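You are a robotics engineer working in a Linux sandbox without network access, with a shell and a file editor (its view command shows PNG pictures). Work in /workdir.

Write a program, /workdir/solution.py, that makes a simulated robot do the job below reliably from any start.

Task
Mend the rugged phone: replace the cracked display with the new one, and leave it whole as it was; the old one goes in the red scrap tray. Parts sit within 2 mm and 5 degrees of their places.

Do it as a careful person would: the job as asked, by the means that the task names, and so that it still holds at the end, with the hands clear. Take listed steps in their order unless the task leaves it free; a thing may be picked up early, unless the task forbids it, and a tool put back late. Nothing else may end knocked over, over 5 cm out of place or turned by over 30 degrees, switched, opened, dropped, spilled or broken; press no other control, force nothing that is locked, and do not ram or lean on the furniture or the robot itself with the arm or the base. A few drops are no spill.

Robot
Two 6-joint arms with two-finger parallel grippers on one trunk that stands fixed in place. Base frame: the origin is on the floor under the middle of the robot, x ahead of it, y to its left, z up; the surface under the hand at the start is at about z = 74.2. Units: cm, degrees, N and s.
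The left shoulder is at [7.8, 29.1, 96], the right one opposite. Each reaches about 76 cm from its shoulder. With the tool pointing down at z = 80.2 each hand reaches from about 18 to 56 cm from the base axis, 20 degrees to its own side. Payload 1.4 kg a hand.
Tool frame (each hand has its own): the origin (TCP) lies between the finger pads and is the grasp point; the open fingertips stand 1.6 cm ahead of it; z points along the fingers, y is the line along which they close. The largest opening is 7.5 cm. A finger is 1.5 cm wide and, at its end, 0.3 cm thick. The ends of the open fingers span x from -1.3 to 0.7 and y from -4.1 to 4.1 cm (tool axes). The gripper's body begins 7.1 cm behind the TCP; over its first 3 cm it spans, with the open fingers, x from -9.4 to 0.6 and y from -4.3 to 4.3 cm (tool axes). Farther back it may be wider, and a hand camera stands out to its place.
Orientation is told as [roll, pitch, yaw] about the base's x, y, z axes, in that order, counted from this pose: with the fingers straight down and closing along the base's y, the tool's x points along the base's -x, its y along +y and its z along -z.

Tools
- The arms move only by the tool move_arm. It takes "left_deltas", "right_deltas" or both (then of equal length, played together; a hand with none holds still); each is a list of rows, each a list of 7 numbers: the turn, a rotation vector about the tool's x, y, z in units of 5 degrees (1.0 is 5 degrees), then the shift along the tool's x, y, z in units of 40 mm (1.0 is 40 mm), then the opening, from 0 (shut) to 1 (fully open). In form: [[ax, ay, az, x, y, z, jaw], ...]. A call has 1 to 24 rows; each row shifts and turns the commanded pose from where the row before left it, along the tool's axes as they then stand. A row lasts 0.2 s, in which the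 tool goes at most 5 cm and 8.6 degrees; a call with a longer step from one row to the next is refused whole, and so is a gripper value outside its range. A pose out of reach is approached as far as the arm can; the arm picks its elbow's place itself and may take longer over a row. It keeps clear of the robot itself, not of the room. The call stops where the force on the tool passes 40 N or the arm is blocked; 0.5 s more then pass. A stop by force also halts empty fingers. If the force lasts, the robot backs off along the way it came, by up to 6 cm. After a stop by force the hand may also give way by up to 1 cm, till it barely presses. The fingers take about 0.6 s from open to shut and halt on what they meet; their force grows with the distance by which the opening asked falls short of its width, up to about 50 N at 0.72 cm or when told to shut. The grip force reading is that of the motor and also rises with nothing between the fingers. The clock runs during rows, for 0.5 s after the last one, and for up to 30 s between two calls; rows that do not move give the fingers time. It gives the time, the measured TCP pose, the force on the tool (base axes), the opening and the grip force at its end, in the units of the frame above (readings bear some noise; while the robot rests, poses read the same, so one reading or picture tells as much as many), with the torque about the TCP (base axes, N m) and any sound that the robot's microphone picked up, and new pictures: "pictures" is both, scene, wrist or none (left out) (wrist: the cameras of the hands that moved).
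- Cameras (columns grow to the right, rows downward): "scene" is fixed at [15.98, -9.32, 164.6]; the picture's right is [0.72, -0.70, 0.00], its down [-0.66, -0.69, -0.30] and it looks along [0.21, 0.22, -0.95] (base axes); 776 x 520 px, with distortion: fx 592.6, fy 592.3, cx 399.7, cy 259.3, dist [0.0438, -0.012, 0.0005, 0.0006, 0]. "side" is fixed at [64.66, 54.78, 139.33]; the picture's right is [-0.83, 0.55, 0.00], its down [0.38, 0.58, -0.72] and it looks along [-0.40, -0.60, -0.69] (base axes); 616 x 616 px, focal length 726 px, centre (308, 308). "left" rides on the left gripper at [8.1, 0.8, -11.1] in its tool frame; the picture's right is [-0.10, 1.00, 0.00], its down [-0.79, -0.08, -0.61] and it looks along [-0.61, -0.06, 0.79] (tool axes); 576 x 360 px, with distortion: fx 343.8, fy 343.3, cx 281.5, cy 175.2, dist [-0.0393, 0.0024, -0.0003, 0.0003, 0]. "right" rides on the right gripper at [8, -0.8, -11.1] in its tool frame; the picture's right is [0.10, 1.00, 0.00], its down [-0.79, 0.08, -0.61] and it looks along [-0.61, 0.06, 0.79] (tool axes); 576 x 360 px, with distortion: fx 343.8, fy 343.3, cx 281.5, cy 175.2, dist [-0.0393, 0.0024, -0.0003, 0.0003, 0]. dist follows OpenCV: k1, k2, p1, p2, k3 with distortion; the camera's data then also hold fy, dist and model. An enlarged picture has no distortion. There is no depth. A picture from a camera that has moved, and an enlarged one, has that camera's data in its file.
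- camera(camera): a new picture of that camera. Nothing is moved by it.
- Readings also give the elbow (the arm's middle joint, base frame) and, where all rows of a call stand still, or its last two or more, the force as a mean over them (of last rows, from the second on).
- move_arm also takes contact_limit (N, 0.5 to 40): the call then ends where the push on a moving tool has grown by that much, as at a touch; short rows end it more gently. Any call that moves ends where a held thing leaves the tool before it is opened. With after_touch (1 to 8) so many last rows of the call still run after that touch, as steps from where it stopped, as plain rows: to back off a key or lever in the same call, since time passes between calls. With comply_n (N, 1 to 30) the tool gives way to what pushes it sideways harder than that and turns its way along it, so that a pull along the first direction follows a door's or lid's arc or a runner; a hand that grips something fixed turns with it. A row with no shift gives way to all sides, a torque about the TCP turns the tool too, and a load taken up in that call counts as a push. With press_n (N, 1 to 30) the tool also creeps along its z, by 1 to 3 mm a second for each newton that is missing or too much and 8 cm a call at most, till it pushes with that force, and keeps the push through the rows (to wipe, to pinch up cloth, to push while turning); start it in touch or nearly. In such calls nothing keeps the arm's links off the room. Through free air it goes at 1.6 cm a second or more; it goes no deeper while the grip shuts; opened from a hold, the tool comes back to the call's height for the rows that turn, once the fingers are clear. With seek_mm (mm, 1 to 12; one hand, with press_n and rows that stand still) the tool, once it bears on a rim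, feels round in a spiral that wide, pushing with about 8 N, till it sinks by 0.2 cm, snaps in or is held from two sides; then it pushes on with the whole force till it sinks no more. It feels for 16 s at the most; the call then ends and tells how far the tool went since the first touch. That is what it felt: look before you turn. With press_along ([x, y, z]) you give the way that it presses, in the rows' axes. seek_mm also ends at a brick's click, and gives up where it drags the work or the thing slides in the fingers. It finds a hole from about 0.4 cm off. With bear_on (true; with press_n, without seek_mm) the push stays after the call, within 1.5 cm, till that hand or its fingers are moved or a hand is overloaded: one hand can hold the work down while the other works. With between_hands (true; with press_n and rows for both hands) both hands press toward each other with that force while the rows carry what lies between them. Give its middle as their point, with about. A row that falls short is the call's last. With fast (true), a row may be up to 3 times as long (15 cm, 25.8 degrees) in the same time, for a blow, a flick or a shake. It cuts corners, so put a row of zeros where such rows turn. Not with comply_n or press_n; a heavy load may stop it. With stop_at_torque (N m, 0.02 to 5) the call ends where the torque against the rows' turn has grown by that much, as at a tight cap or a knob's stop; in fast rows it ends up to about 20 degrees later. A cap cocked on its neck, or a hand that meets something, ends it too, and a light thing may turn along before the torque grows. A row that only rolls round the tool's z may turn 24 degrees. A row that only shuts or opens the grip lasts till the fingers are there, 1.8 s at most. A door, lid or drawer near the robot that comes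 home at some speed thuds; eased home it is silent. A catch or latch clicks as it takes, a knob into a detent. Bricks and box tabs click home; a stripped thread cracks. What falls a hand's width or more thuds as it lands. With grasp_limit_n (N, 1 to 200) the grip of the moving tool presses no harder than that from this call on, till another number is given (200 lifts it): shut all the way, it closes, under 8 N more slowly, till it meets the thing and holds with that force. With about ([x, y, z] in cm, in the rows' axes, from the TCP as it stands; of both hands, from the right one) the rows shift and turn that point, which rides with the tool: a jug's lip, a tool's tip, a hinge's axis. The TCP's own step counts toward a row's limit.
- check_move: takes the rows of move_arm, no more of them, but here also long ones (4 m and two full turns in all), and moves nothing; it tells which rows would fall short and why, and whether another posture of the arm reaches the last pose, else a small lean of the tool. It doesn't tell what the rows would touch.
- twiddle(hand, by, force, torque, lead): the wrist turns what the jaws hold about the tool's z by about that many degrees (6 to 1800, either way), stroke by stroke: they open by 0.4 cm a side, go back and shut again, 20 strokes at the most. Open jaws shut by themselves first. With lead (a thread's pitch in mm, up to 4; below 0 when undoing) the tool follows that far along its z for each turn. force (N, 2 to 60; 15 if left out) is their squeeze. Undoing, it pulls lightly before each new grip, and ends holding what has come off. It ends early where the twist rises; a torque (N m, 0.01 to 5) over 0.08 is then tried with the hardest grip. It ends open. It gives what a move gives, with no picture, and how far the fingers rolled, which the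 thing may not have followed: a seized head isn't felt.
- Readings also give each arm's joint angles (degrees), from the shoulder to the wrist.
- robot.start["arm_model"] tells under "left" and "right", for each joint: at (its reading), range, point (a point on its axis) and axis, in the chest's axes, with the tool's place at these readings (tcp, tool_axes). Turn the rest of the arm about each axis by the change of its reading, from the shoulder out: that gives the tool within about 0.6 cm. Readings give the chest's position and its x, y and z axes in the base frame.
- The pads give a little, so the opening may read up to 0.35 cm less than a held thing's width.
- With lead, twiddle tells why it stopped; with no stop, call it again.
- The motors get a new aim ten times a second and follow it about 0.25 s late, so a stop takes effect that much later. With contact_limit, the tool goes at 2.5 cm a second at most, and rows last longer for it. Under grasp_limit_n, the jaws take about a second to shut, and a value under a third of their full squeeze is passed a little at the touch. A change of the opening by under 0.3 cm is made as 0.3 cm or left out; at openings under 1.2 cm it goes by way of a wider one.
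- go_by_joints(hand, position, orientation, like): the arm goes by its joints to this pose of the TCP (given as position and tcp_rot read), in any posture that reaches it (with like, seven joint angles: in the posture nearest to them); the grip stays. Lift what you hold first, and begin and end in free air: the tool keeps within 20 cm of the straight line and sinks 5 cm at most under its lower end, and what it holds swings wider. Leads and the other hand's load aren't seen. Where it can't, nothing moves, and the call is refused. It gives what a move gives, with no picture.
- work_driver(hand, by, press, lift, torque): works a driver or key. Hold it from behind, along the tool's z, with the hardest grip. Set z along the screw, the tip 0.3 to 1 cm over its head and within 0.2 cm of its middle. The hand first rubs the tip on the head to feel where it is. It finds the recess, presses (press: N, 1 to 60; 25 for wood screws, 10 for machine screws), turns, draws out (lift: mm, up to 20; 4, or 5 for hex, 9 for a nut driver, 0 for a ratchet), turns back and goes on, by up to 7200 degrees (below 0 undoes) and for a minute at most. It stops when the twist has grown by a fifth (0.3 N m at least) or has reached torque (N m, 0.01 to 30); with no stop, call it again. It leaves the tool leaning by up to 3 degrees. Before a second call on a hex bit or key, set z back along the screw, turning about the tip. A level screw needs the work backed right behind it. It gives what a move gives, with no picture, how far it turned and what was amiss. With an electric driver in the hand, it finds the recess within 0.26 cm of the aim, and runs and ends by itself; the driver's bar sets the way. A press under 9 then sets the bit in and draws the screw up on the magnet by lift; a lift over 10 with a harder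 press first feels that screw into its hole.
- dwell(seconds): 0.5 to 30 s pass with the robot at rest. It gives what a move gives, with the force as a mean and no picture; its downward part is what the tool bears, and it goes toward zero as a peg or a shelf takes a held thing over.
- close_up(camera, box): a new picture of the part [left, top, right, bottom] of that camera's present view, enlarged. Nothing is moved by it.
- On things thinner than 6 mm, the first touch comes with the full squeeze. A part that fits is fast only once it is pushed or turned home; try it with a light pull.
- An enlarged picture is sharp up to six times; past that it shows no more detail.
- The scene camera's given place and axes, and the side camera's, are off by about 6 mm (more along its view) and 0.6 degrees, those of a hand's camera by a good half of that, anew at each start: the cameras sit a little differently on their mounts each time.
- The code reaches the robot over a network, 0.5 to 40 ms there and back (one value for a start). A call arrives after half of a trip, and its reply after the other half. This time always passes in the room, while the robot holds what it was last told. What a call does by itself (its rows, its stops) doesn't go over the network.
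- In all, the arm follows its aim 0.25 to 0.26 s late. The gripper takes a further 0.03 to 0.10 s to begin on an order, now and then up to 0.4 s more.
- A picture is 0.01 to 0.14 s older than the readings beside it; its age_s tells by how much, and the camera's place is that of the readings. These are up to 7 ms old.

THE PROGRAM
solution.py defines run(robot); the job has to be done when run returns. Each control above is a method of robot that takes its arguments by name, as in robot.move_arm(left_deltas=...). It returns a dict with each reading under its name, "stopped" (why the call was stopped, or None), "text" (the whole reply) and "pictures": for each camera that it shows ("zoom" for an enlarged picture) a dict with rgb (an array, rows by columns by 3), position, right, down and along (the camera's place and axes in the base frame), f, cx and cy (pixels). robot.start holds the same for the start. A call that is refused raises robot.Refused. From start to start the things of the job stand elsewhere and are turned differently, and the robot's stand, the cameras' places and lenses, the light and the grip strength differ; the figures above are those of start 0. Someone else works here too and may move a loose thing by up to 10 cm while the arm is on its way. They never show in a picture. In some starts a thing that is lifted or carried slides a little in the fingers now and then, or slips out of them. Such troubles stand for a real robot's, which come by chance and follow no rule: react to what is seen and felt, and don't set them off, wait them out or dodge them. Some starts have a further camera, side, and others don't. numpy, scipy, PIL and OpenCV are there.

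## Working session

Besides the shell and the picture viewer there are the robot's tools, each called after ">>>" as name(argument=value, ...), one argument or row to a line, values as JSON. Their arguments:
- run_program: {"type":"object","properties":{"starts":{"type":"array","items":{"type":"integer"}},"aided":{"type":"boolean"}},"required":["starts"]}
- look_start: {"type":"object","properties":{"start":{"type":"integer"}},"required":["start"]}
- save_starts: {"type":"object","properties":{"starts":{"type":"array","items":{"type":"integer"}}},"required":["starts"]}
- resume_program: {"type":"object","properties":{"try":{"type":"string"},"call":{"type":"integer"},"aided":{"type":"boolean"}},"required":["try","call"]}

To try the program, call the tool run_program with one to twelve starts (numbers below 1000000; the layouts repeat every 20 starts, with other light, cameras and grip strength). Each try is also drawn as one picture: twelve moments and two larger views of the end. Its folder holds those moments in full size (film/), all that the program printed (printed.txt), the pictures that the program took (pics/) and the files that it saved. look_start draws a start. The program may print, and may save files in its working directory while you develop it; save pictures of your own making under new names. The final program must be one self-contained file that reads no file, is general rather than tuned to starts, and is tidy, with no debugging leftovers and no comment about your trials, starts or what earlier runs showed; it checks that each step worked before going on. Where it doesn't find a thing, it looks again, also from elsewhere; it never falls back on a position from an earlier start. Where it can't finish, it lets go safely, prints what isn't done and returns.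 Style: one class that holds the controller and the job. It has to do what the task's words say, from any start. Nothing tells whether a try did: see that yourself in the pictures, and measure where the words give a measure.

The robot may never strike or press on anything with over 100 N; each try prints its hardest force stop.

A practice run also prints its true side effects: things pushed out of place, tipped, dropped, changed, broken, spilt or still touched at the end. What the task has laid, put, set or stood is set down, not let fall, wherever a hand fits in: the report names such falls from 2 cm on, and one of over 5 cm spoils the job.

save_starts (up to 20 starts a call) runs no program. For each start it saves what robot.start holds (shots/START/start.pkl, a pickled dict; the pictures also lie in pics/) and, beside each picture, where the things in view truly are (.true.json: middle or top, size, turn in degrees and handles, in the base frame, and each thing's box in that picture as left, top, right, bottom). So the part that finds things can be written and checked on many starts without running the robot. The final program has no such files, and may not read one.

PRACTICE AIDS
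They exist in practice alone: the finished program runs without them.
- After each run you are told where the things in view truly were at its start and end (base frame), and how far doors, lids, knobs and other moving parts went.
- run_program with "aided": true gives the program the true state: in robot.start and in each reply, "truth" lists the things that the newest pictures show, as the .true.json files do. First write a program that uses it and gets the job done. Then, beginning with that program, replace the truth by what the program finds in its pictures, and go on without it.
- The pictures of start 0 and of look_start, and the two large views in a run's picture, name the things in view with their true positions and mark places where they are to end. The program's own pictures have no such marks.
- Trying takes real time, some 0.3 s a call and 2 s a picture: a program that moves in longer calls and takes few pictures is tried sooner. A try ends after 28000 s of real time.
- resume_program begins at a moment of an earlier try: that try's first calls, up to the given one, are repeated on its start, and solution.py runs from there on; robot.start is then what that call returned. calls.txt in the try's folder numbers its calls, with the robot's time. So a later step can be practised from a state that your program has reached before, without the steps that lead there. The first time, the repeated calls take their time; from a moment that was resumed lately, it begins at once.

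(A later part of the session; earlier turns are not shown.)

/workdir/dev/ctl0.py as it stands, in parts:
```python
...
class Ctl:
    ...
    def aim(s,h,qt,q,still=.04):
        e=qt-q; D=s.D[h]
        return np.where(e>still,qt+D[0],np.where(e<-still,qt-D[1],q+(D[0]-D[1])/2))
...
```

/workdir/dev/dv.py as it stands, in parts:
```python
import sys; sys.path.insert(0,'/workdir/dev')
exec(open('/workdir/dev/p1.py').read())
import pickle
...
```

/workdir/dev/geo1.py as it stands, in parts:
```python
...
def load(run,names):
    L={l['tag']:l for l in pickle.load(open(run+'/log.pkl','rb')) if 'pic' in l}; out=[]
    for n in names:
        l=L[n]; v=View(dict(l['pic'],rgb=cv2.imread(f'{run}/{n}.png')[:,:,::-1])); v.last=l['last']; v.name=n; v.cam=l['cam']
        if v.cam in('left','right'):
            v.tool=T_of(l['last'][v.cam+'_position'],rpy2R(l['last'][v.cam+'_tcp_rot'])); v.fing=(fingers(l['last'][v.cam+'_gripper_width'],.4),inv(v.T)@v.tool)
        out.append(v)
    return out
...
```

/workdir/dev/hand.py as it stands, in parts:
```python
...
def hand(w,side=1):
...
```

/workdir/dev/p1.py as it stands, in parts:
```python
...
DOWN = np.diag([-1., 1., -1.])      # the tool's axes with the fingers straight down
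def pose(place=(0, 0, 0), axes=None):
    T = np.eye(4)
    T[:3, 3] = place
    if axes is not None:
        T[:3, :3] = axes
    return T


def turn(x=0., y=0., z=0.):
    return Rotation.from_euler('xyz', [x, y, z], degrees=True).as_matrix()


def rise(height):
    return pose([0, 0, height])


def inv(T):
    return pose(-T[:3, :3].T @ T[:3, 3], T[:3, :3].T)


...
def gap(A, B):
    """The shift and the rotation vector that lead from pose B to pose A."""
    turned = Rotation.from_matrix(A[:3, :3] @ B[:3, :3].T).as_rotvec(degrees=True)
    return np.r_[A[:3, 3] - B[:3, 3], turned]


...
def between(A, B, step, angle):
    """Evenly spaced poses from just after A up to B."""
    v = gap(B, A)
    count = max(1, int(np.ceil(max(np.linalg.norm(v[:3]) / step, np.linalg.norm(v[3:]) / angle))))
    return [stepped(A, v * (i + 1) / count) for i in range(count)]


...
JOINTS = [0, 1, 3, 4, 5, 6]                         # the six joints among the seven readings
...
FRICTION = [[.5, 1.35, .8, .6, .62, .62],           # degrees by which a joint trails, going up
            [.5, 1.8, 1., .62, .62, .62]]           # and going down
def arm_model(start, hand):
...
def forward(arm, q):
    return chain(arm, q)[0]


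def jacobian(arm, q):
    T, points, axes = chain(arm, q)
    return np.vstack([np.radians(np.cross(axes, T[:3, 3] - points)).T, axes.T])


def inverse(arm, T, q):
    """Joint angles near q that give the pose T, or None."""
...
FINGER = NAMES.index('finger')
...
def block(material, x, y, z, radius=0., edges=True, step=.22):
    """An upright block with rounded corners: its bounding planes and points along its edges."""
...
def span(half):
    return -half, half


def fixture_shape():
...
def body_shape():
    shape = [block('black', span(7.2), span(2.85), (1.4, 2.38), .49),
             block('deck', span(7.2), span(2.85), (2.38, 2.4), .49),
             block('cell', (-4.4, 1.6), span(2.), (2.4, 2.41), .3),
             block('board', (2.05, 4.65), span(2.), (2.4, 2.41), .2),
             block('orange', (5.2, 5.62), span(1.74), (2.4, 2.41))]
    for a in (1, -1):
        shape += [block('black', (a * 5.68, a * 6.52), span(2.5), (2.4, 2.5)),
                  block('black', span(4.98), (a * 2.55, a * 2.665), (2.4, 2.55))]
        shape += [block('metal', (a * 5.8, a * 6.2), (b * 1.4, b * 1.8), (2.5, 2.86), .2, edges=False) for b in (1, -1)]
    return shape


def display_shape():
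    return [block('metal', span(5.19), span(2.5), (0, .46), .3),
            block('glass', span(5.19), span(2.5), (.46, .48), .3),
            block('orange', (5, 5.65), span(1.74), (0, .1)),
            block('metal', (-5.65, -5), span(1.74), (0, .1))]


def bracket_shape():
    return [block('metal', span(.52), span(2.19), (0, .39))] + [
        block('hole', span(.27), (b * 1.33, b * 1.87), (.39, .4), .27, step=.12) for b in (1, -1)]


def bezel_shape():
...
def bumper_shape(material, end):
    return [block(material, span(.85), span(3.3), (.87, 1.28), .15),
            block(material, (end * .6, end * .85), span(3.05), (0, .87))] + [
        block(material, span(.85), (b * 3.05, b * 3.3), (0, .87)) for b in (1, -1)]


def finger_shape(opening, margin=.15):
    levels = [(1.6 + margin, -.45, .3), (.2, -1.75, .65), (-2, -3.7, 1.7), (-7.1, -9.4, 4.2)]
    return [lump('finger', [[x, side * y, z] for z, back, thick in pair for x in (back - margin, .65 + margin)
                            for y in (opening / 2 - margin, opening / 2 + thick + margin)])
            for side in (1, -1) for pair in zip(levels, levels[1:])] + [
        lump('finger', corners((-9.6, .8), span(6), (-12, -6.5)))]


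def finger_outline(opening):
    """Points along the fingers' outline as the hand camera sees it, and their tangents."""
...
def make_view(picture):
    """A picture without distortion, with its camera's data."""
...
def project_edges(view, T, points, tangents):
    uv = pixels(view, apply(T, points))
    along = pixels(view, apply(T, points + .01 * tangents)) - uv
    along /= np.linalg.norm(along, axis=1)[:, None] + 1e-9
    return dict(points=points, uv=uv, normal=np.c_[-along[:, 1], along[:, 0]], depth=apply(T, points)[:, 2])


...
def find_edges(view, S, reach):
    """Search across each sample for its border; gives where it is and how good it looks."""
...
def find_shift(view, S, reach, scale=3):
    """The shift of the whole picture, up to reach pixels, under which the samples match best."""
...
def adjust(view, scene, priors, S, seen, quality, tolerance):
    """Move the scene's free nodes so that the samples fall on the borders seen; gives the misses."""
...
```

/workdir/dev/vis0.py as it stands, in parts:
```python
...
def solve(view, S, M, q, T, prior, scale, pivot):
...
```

View /tmp/a.png

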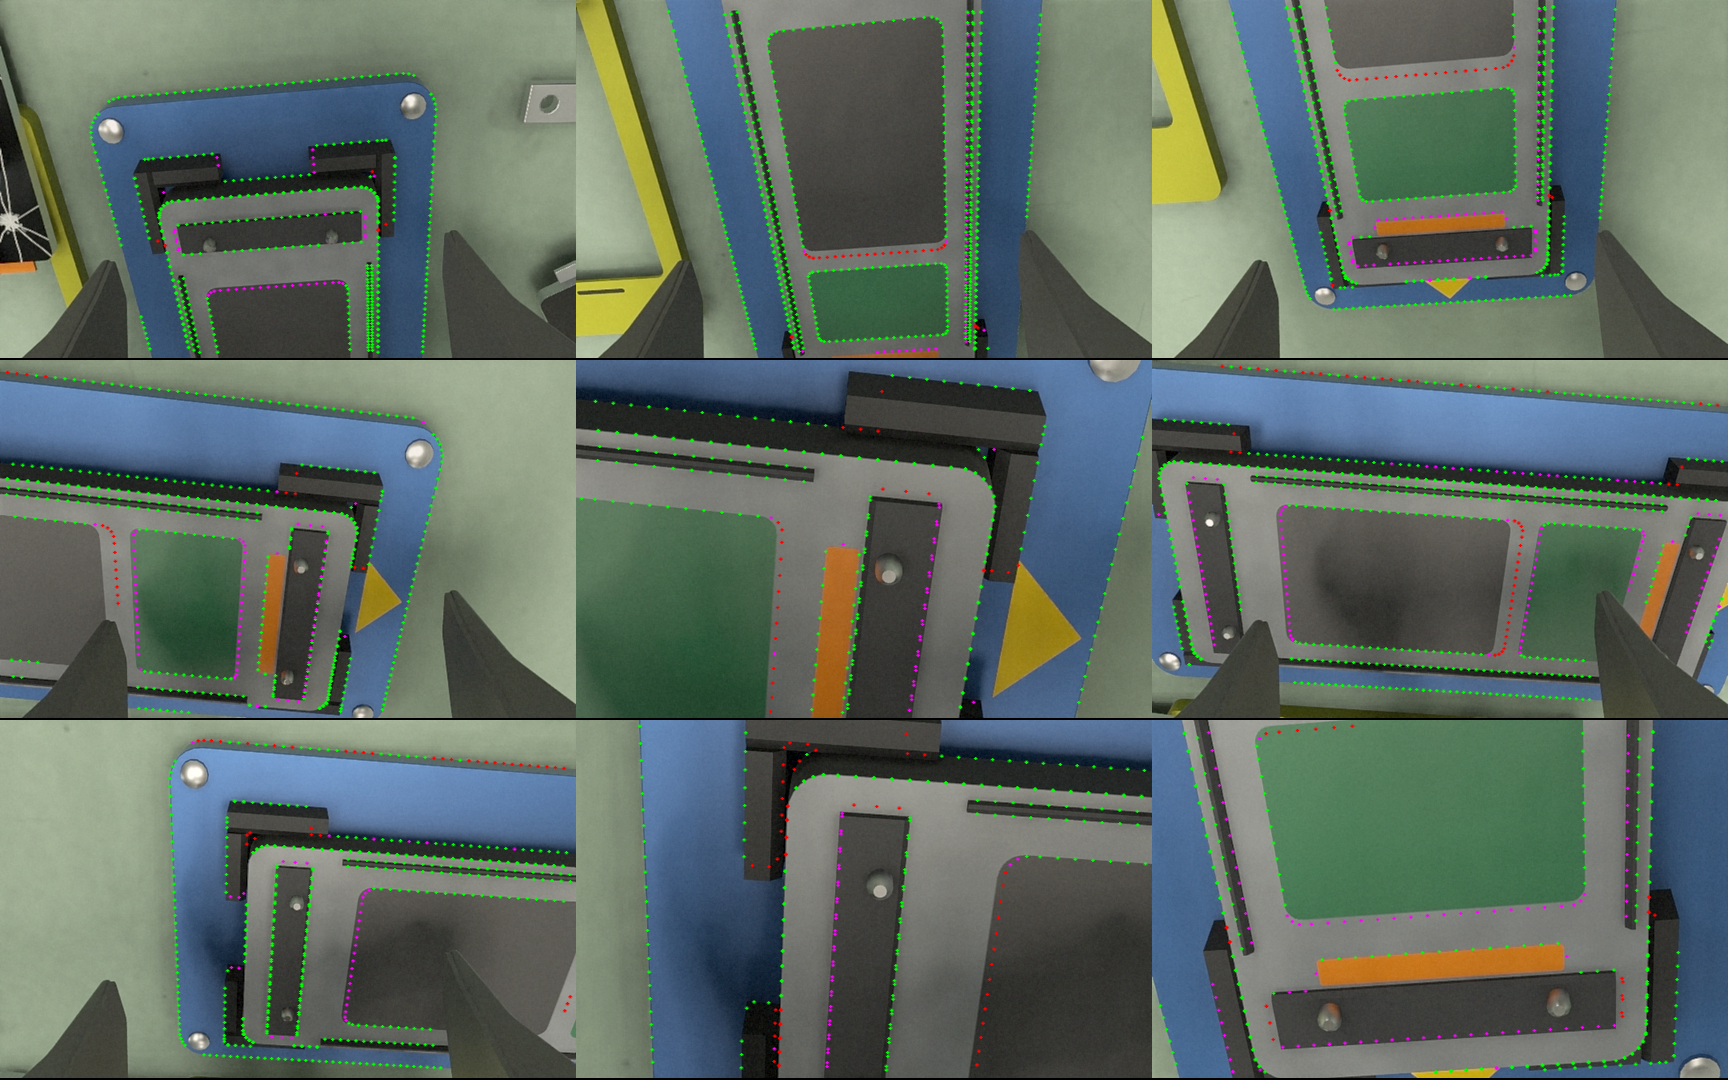

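```bash
cd /workdir; python3 - <<'EOF'
s=open('dev/p1.py').read()
s=s.replace("block('cell', (-4.4, 1.6), span(2.)","block('cell', (-4.33, 1.38), span(2.)").replace("block('board', (2.05, 4.65)","block('board', (2.08, 4.6)").replace("(a * 5.68, a * 6.52), span(2.5)","(a * 5.69, a * 6.48), span(2.42)")
open('dev/p1.py','w').write(s)
EOF
cat > dev/p2.py <<'EOF'


# ---------------------------------------------------------------- the parts

def part(shape, seat, length, width, height, tips, opening, entry, play):
    """A part's shape, its seat on the body, its half length, half width and height, how high above
    its foot the fingertips take it and how wide they open for it, the height over its seat at
    which it enters, and how far off it may be when it does."""
    return dict(shape=shape, seat=pose(seat), length=length, width=width, height=height, tips=tips,
                opening=opening, entry=entry, play=play)


PARTS = {
    'grey bumper': part(bumper_shape('grey', -1), (-6.65, 0, 2.25), .85, 3.3, 1.3, .45, 7.5, .9, .06),
    'orange bumper': part(bumper_shape('orange', 1), (6.65, 0, 2.25), .85, 3.3, 1.3, .45, 7.5, .9, .06),
    'bezel': part(bezel_shape(), (0, 0, 2.4), 7.2, 3., .7, .05, 7.3, .5, .06),
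    'near bracket': part(bracket_shape(), (-6, 0, 2.5), .52, 2.19, .4, .07, 5.7, .4, .07),
    'far bracket': part(bracket_shape(), (6, 0, 2.5), .52, 2.19, .4, .07, 5.7, .4, .07),
    'cracked display': part(display_shape(), (0, 0, 2.4), 5.65, 2.5, .5, .25, 6.3, .15, .05),
    'new display': part(display_shape(), (0, 0, 2.4), 5.65, 2.5, .5, .2, 6.3, .15, .05)}

CLOSE_VIEW, LONG_VIEW = [130, 0, 430, 190], [85, 0, 475, 244]       # boxes in a hand camera's picture


def grasp_pose(name, lean, along=0.):
    """The tool's pose in a part's frame, leaning forward by lean, with the fingers at its two sides."""
    axes = turn(y=-lean) @ DOWN
    tip = np.array([.05 + .01 * lean, 0, 1.6])
    height = PARTS[name]['tips'] + (.62 - tip[0]) * np.sin(np.radians(lean))
    return pose([along, 0, height] - axes @ tip, axes)


class Mender:
    """The controller of both arms, what is known of the bench, and the job."""

    def __init__(self, robot):
        self.robot = robot
        self.reply = robot.start
        self.heard = ''
        hands = ('left', 'right')
        self.arm = {hand: arm_model(robot.start, hand) for hand in hands}
        self.aim = {hand: self.reading(hand) for hand in hands}
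        self.jaw = {hand: 1. for hand in hands}
        self.friction = {hand: np.array(FRICTION) for hand in hands}
        self.bias = {hand: (np.zeros(3), np.eye(3)) for hand in hands}      # true against read pose
        self.in_camera = {}                                                 # each tool, seen from its camera
        self.things = {}                                                    # name: what it is on, pose, shape

    # ------------------------------------------------------------ readings

    def reading(self, hand):
        return pose(self.reply[hand + '_position'], turn(*self.reply[hand + '_tcp_rot']) @ DOWN)

    def opening(self, hand):
        return self.reply[hand + '_gripper_width']

    def joints(self, hand):
        """The joint readings, refined by the finer reading of the tool's place."""
        q = np.array(self.reply[hand + '_joint angles'])[JOINTS]
        weight = np.array([6., 6, 6, 1, 1, 1])
        rows = np.r_[jacobian(self.arm[hand], q) * weight[:, None], np.eye(6)]
        error = np.r_[gap(self.reading(hand), forward(self.arm[hand], q)) * weight, np.zeros(6)]
        return q + np.linalg.lstsq(rows, error, rcond=None)[0]

    def tool(self, hand):
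        """Where the tool truly is."""
        shift, twist_axes = self.bias[hand]
        return pose(shift) @ self.reading(hand) @ pose(axes=twist_axes)

    def as_read(self, hand, T):
        """What the readings will say when the tool truly is at T."""
        shift, twist_axes = self.bias[hand]
        return pose(-shift) @ T @ pose(axes=twist_axes.T)

    def where(self, name):
        on = self.things[name]['on']
        base = np.eye(4) if on == 'bench' else self.tool(on) if on in self.arm else self.where(on)
        return base @ self.things[name]['pose']

    def put(self, name, on, T):
        """Note that a thing now is at T, on the bench, on the phone's body or in a hand."""
        base = np.eye(4) if on == 'bench' else self.tool(on) if on in self.arm else self.where(on)
        self.things[name].update(on=on, pose=inv(base) @ T)

    def seat(self, name):
        return self.where('body') @ PARTS[name]['seat']

    # ------------------------------------------------------------ moving

    def command(self, hand, way, **options):
        """Send the arm's aim along these poses."""
        rows = []
        for goal in way:
            for T in between(self.aim[hand], goal, 4.8, 8.3):
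                v, axes = gap(T, self.aim[hand]), self.aim[hand][:3, :3]
                rows.append([*map(float, axes.T @ v[3:] / 5), *map(float, axes.T @ v[:3] / 4), self.jaw[hand]])
                self.aim[hand] = T
        for first in range(0, len(rows), 24):
            self.reply = self.robot.move_arm(**{hand + '_deltas': rows[first:first + 24]}, **options)
            self.heard += self.reply['text'].partition('heard:')[2]
            if self.reply['stopped'] or 'out of reach' in self.reply['text']:
                raise RuntimeError(f"the {hand} arm fell short ({self.reply['stopped'] or 'out of reach'})")

    def leading(self, hand, q, direction):
        """The aim that makes the joints come to q in these directions, or rest there."""
        up, down = self.friction[hand]
        return forward(self.arm[hand], q + np.where(direction > 0, up, np.where(direction < 0, -down, (up - down) / 2)))

    def glide(self, hand, *goals, step=2.):
        """Move in straight lines through these true poses."""
        arm, q = self.arm[hand], self.joints(hand)
        T, way = forward(arm, q), []
        for goal in goals:
            for T in between(T, self.as_read(hand, goal), step, 3 * step):
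                before, q = q, inverse(arm, T, q)
                if q is None or q[2] < 20:
                    raise RuntimeError(f'the {hand} arm cannot reach that far')
                way.append(self.leading(hand, q, (q - before) * (np.abs(q - before) > .03)))
        self.command(hand, way + way[-1:])

    def nudge(self, hand, goal, tolerance, learn=True):
        """One small move toward a true pose, by those joints that do more good than their jitter does harm."""
        q = self.joints(hand)
        J = jacobian(self.arm[hand], q)
        effect, error = J / tolerance[:, None], gap(self.as_read(hand, goal), self.reading(hand)) / tolerance
        jitter = np.c_[np.linalg.solve(J, np.diag([.035] * 3 + [.05] * 3)), .05 * np.eye(6)]
        options = []
        for moved in list(itertools.product((False, True), repeat=6))[1:]:
            change, moved = np.zeros(6), np.array(moved)
            change[moved] = np.linalg.lstsq(effect[:, moved], error, rcond=None)[0]
            cost = ((error - effect @ change) ** 2).sum() + ((effect[:, moved] @ jitter[moved]) ** 2).sum()
            options.append((cost, change))
        change = min(options, key=lambda option: option[0])[1]
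        self.command(hand, [self.leading(hand, q + change, change)])
        if learn:
            short = (q + change - self.joints(hand)) * np.sign(change)
            known = self.friction[hand]
            known[(change < 0).astype(int), range(6)] += .3 * np.clip(short, -.3, .3)
            known[:] = np.clip(known, np.multiply(FRICTION, .5), np.multiply(FRICTION, 1.6))

    def settle(self, hand, goal, tolerance, tries=10):
        """Nudge the tool until it is within these six tolerances of a true pose."""
        tolerance = np.array(tolerance, float)
        for _ in range(tries):
            if (np.abs(gap(goal, self.tool(hand))) < tolerance).all():
                return
            self.nudge(hand, goal, tolerance)

    def creep(self, hand, goal, beyond, tolerance, step=.12):
        """Sink to a true pose and up to beyond under it, till something bears the hand; gives the height left."""
        height = self.tool(hand)[2, 3] - goal[2, 3]
        while height > -beyond:
            height = max(height - step, -beyond)
            self.nudge(hand, rise(height) @ goal, np.array(tolerance, float), learn=False)
            if self.tool(hand)[2, 3] - goal[2, 3] > height + .3:
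                break
        return self.tool(hand)[2, 3] - goal[2, 3]

    def relax(self, hand):
        self.command(hand, [self.leading(hand, self.joints(hand), np.zeros(6))])

    def grip(self, hand, opening, force=25):
        self.jaw[hand] = opening / 7.5
        self.command(hand, [self.aim[hand]] * 3, grasp_limit_n=force)

    # ------------------------------------------------------------ looking

    def picture(self, camera, box=None):
        if box:
            return make_view(self.robot.close_up(camera=camera, box=box)['pictures']['zoom'])
        return make_view(self.robot.camera(camera=camera)['pictures'][camera])

    def calibrate(self, hand):
        """Find the fingers in the hand's own camera, over bare mat."""
        self.grip(hand, 5.3)
        view = self.picture(hand, CLOSE_VIEW)
        scene = {hand: dict(on='camera', pose=inv(view['pose']) @ self.reading(hand))}
        priors = {hand: (scene[hand]['pose'], np.array([.5, .5, .5, .3, .3, .3]))}
        points, tangents = finger_outline(self.opening(hand))
        for reach in (45, 12, 7, 4, 3):
            S = project_edges(view, scene[hand]['pose'], points, tangents)
            S.update(name=np.full(len(points), hand), a=np.full(len(points), FINGER), b=np.zeros(len(points), int))
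            if reach > 12:
                seen, quality = S['uv'] + find_shift(view, S, reach), np.ones(len(points))
            else:
                seen, quality = find_edges(view, S, reach)
            miss = adjust(view, scene, priors, S, seen, quality, min(8, max(1, reach / 3)))
        self.in_camera[hand] = scene[hand]['pose']
        return ((quality > .4) & (np.abs(miss) < 1.3)).mean() > .6

    def scene(self, hand):
        """All known things as a scene whose root is a hand's camera."""
        scene = {name: dict(thing) for name, thing in self.things.items()}
        for other in self.arm:
            scene[other] = dict(on='bench', pose=self.tool(other), shape=finger_shape(self.opening(other), .6))
        scene[hand] = dict(on='camera', pose=self.in_camera[hand], shape=finger_shape(self.opening(hand)))
        scene['slack'] = dict(on=hand, pose=np.eye(4))
        scene['bench'] = dict(on='slack', pose=inv(self.tool(hand)))
        return scene

    def match(self, hand, view, names, spreads, search=0):
        """Track these things in a hand's picture and keep the result; gives how well each matched."""
        scene = self.scene(hand)
        shares = track(view, scene, names, spreads, search)
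        truly, read = inv(scene['slack']['pose'] @ scene['bench']['pose']), self.reading(hand)
        self.bias[hand] = (truly[:3, 3] - read[:3, 3], read[:3, :3].T @ truly[:3, :3])
        for name in set(spreads) & set(self.things):
            self.things[name]['pose'] = scene[name]['pose']
        return shares

    def on_phone(self):
        return [name for name, thing in self.things.items() if thing['on'] == 'body']

    def look_at_phone(self, hand, box, search=0, held=None):
        view = self.picture(hand, box)
        names = ['fixture', 'body'] + self.on_phone()
        spreads = dict(slack=[1, 1, 1, 3, 3, 3] if search else [.2, .2, .2, .7, .7, .7], body=[.05, .05, 1e-3, 1e-2, 1e-2, .4])
        shares = self.match(hand, view, names, spreads, search)
        if held:
            shares.update(self.match(hand, view, [held], {held: [.15, .05, .08, .4, 2, .5]}))
        return shares
EOF
cat > dev/harness.py <<'EOF'

# ---- development harness
import pickle, os
np.set_printoptions(precision=2,suppress=True,linewidth=170)
class Proxy:
    def __init__(s,robot,n0=0): s._r=robot; s.n=n0; s.start=robot.start; s.Refused=robot.Refused; s.log=[]; s.pic=None
    def __getattr__(s,k):
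        f=getattr(s._r,k)
        def g(**kw):
            r=f(**kw); s.n+=1
            if k in('camera','close_up'):
                p=r['pictures']['zoom' if k=='close_up' else kw['camera']]; cv2.imwrite(f'v{s.n:04d}.png',p['rgb'][:,:,::-1]); s.pic=(s.n,kw['camera'],{a:b for a,b in p.items() if a!='rgb'})
            elif k!='check_move':
                s.log.append(dict(n=s.n,kw=kw,rep={a:b for a,b in r.items() if a not in('pictures','truth','text')}))
                if 'heard' in r['text']: print(f'   [{s.n}] HEARD',r['text'].split('heard:')[1].strip()[:60])
                if r['stopped']: print(f'   [{s.n}] STOPPED',r['stopped'])
                if 'out of reach' in r['text']: print(f'   [{s.n}] REACH',r['text'].split('out of reach')[1][20:170])
            return r
        return g
_track=track; TRACKS=[]; PROXY=[]
def strip(scene): return {k:dict(on=v['on'],pose=v['pose'],w=None) for k,v in scene.items()}
def track(view,scene,names,spreads,search=0):
    before=strip(scene); r=_track(view,scene,names,spreads,search); m=PROXY[1]
    TRACKS.append(dict(pic=PROXY[0].pic,before=before,after=strip(scene),names=names,spreads=spreads,search=search,r=r,w={h:m.opening(h) for h in m.arm})); return r
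KEEP=('aim','jaw','friction','bias','in_camera','heard')
def snapshot(m,tag):
    d={k:v for k,v in m.__dict__.items() if k not in('robot','reply','arm')}
    pickle.dump(d,open(f'state{m.robot.n:04d}.pkl','wb')); print(f'[{m.robot.n}] t={m.reply["time_s"]:.0f}',tag)
def begin(robot,state=None,n0=0,cls=None):
    if state: n0=int(state[-8:-4])
    p=Proxy(robot,n0); m=(cls or Mender)(p); PROXY[:]=[p,m]
    if state:
        m.__dict__.update(pickle.load(open('/workdir/runs/'+state,'rb')))
        for k,t in m.things.items():
            if k in PARTS: t['shape']=PARTS[k]['shape']
            if k=='body': t['shape']=body_shape()
            if k=='fixture': t['shape']=fixture_shape()
    return m
def finish(m): pickle.dump(dict(calls=m.robot.log,tracks=TRACKS),open('log.pkl','wb'))
def sh(r): return ' '.join(f"{k.split()[0][:5]}:{v[0]}/{v[1]:.2f}" for k,v in r.items())
def off(m,name): return gap(inv(m.seat(name))@m.where(name),np.eye(4))
EOF
cat > dev/e26.py <<'EOF'
def run(robot):
    m=begin(robot,n0=N0); h='left'
    try: go(m,h)
    finally: finish(m)
N0=208
def go(m,h):
    m.in_camera[h]=[l['cal'] for l in pickle.load(open('/workdir/runs/020_start15/log.pkl','rb')) if l.get('cal') is not None][-1]
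    L=[l for l in pickle.load(open('/workdir/runs/022_start15/log.pkl','rb'))]
    m.aim[h]=L[N0-138-1+0]['cmd'] if 0 else None
EOF
python3 - <<'EOF'
import pickle
L=pickle.load(open('/workdir/runs/022_start15/log.pkl','rb'))
for i,l in enumerate(L): print(i,l['tag'],l['rep']['time_s'] if 'rep' in l else '',end='; ')
EOF
sed -n '195,225p' runs/022_start15/calls.txt | tr '\n' ';'
```

```text
0 line 153.0; 1 line 153.9; 2 grip 155.8; 3 line 156.7; 4 far_a ; 5 line 158.3; 6 settle 159.2; 7 far_b ; 8 settle 160.2; 9 line 161.5; 10 settle 162.4; 11 settle 163.3; 12 settle 164.2; 13 settle 165.1; 14 settle 166.0; 15 settle 166.9; 16 far_c ; 17 relax 167.7; 18 grip 173.6; 19 far_d ; 20 line 174.7; 21 far_e ; 22 line 176.4; 23 line 178.4; 24 line 180.8; 25 far_p0 ; 26 line 181.9; 27 far_p1 ; 28 grip 183.3; 29 line 185.4; 30 far_p3 ; 31 line 187.1; 32 grip 188.2; 33 line 189.1; 34 near_a ; 35 line 190.6; 36 settle 191.5; 37 settle 192.4; 38 near_b ; 39 settle 193.4; 40 settle 194.3; 41 line 195.6; 42 settle 196.5; 43 near_c ; 44 relax 197.3; 45 grip 199.4; 46 near_d ; 47 line 200.7; 48 near_e ; 49 line 202.8; 50 line 204.4; 51 line 206.3; 52 near_p0 ; 53 line 207.4; 54 near_p1 ; 55 grip 208.7; 56 line 210.8; 57 near_p3 ; 58 line 213.2; 59 grip 214.3; 60 line 215.2; 61 disp_a ; 62 line 216.7; 63 settle 217.6; 64 settle 218.5; 65 disp_b ; 66 settle 219.5; 67 settle 220.4; 68 settle 221.3; 69 settle 222.2; 70 line 223.3; 71 settle 224.2; 72 settle 225.1; 73 settle 226.0; 74 settle 226.9; 75 settle 227.8; 76 disp_c ; 77 relax 228.6; 78 grip 230.5; 79 disp_d ; 80 line 231.6; 81 disp_e ; 82 line 233.1; 83 line 234.8; 84 line 236.7; 85 disp_p0 ; 86 line 237.8; 87 disp_p1 ; 88 grip 239.1; 89 line 241.2; 90 disp_p3 ; 91 grip 242.6; 92 line 244.1; 93 in0 ; 94 in0z ; 95 line 245.4; 96 in1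 ; 97 in1z ; 98 line 246.5; 99 in2 ; 100 in2z ; 101 line 250.1; 102 in3 ; 103 in3z ; 104 line 251.2; 105 in4 ; 106 in4z ; 107 line 252.4; 108 in5 ; 109 in5z ; 195 210.8 s move_arm;196 210.8 s close_up;197 213.2 s move_arm;198 214.3 s move_arm;199 215.2 s move_arm;200 215.2 s close_up;201 216.7 s move_arm;202 217.6 s move_arm;203 218.5 s move_arm;204 218.5 s close_up;205 219.5 s move_arm;206 220.4 s move_arm;207 221.3 s move_arm;208 222.2 s move_arm;209 223.3 s move_arm;210 224.2 s move_arm;211 225.1 s move_arm;212 226.0 s move_arm;213 226.9 s move_arm;214 227.8 s move_arm;215 227.8 s close_up;216 228.6 s move_arm;217 230.5 s move_arm;218 230.5 s close_up;219 231.6 s move_arm;220 231.6 s close_up;221 233.1 s move_arm;222 234.8 s move_arm;223 236.7 s move_arm;224 236.7 s close_up;225 237.8 s move_arm;
```

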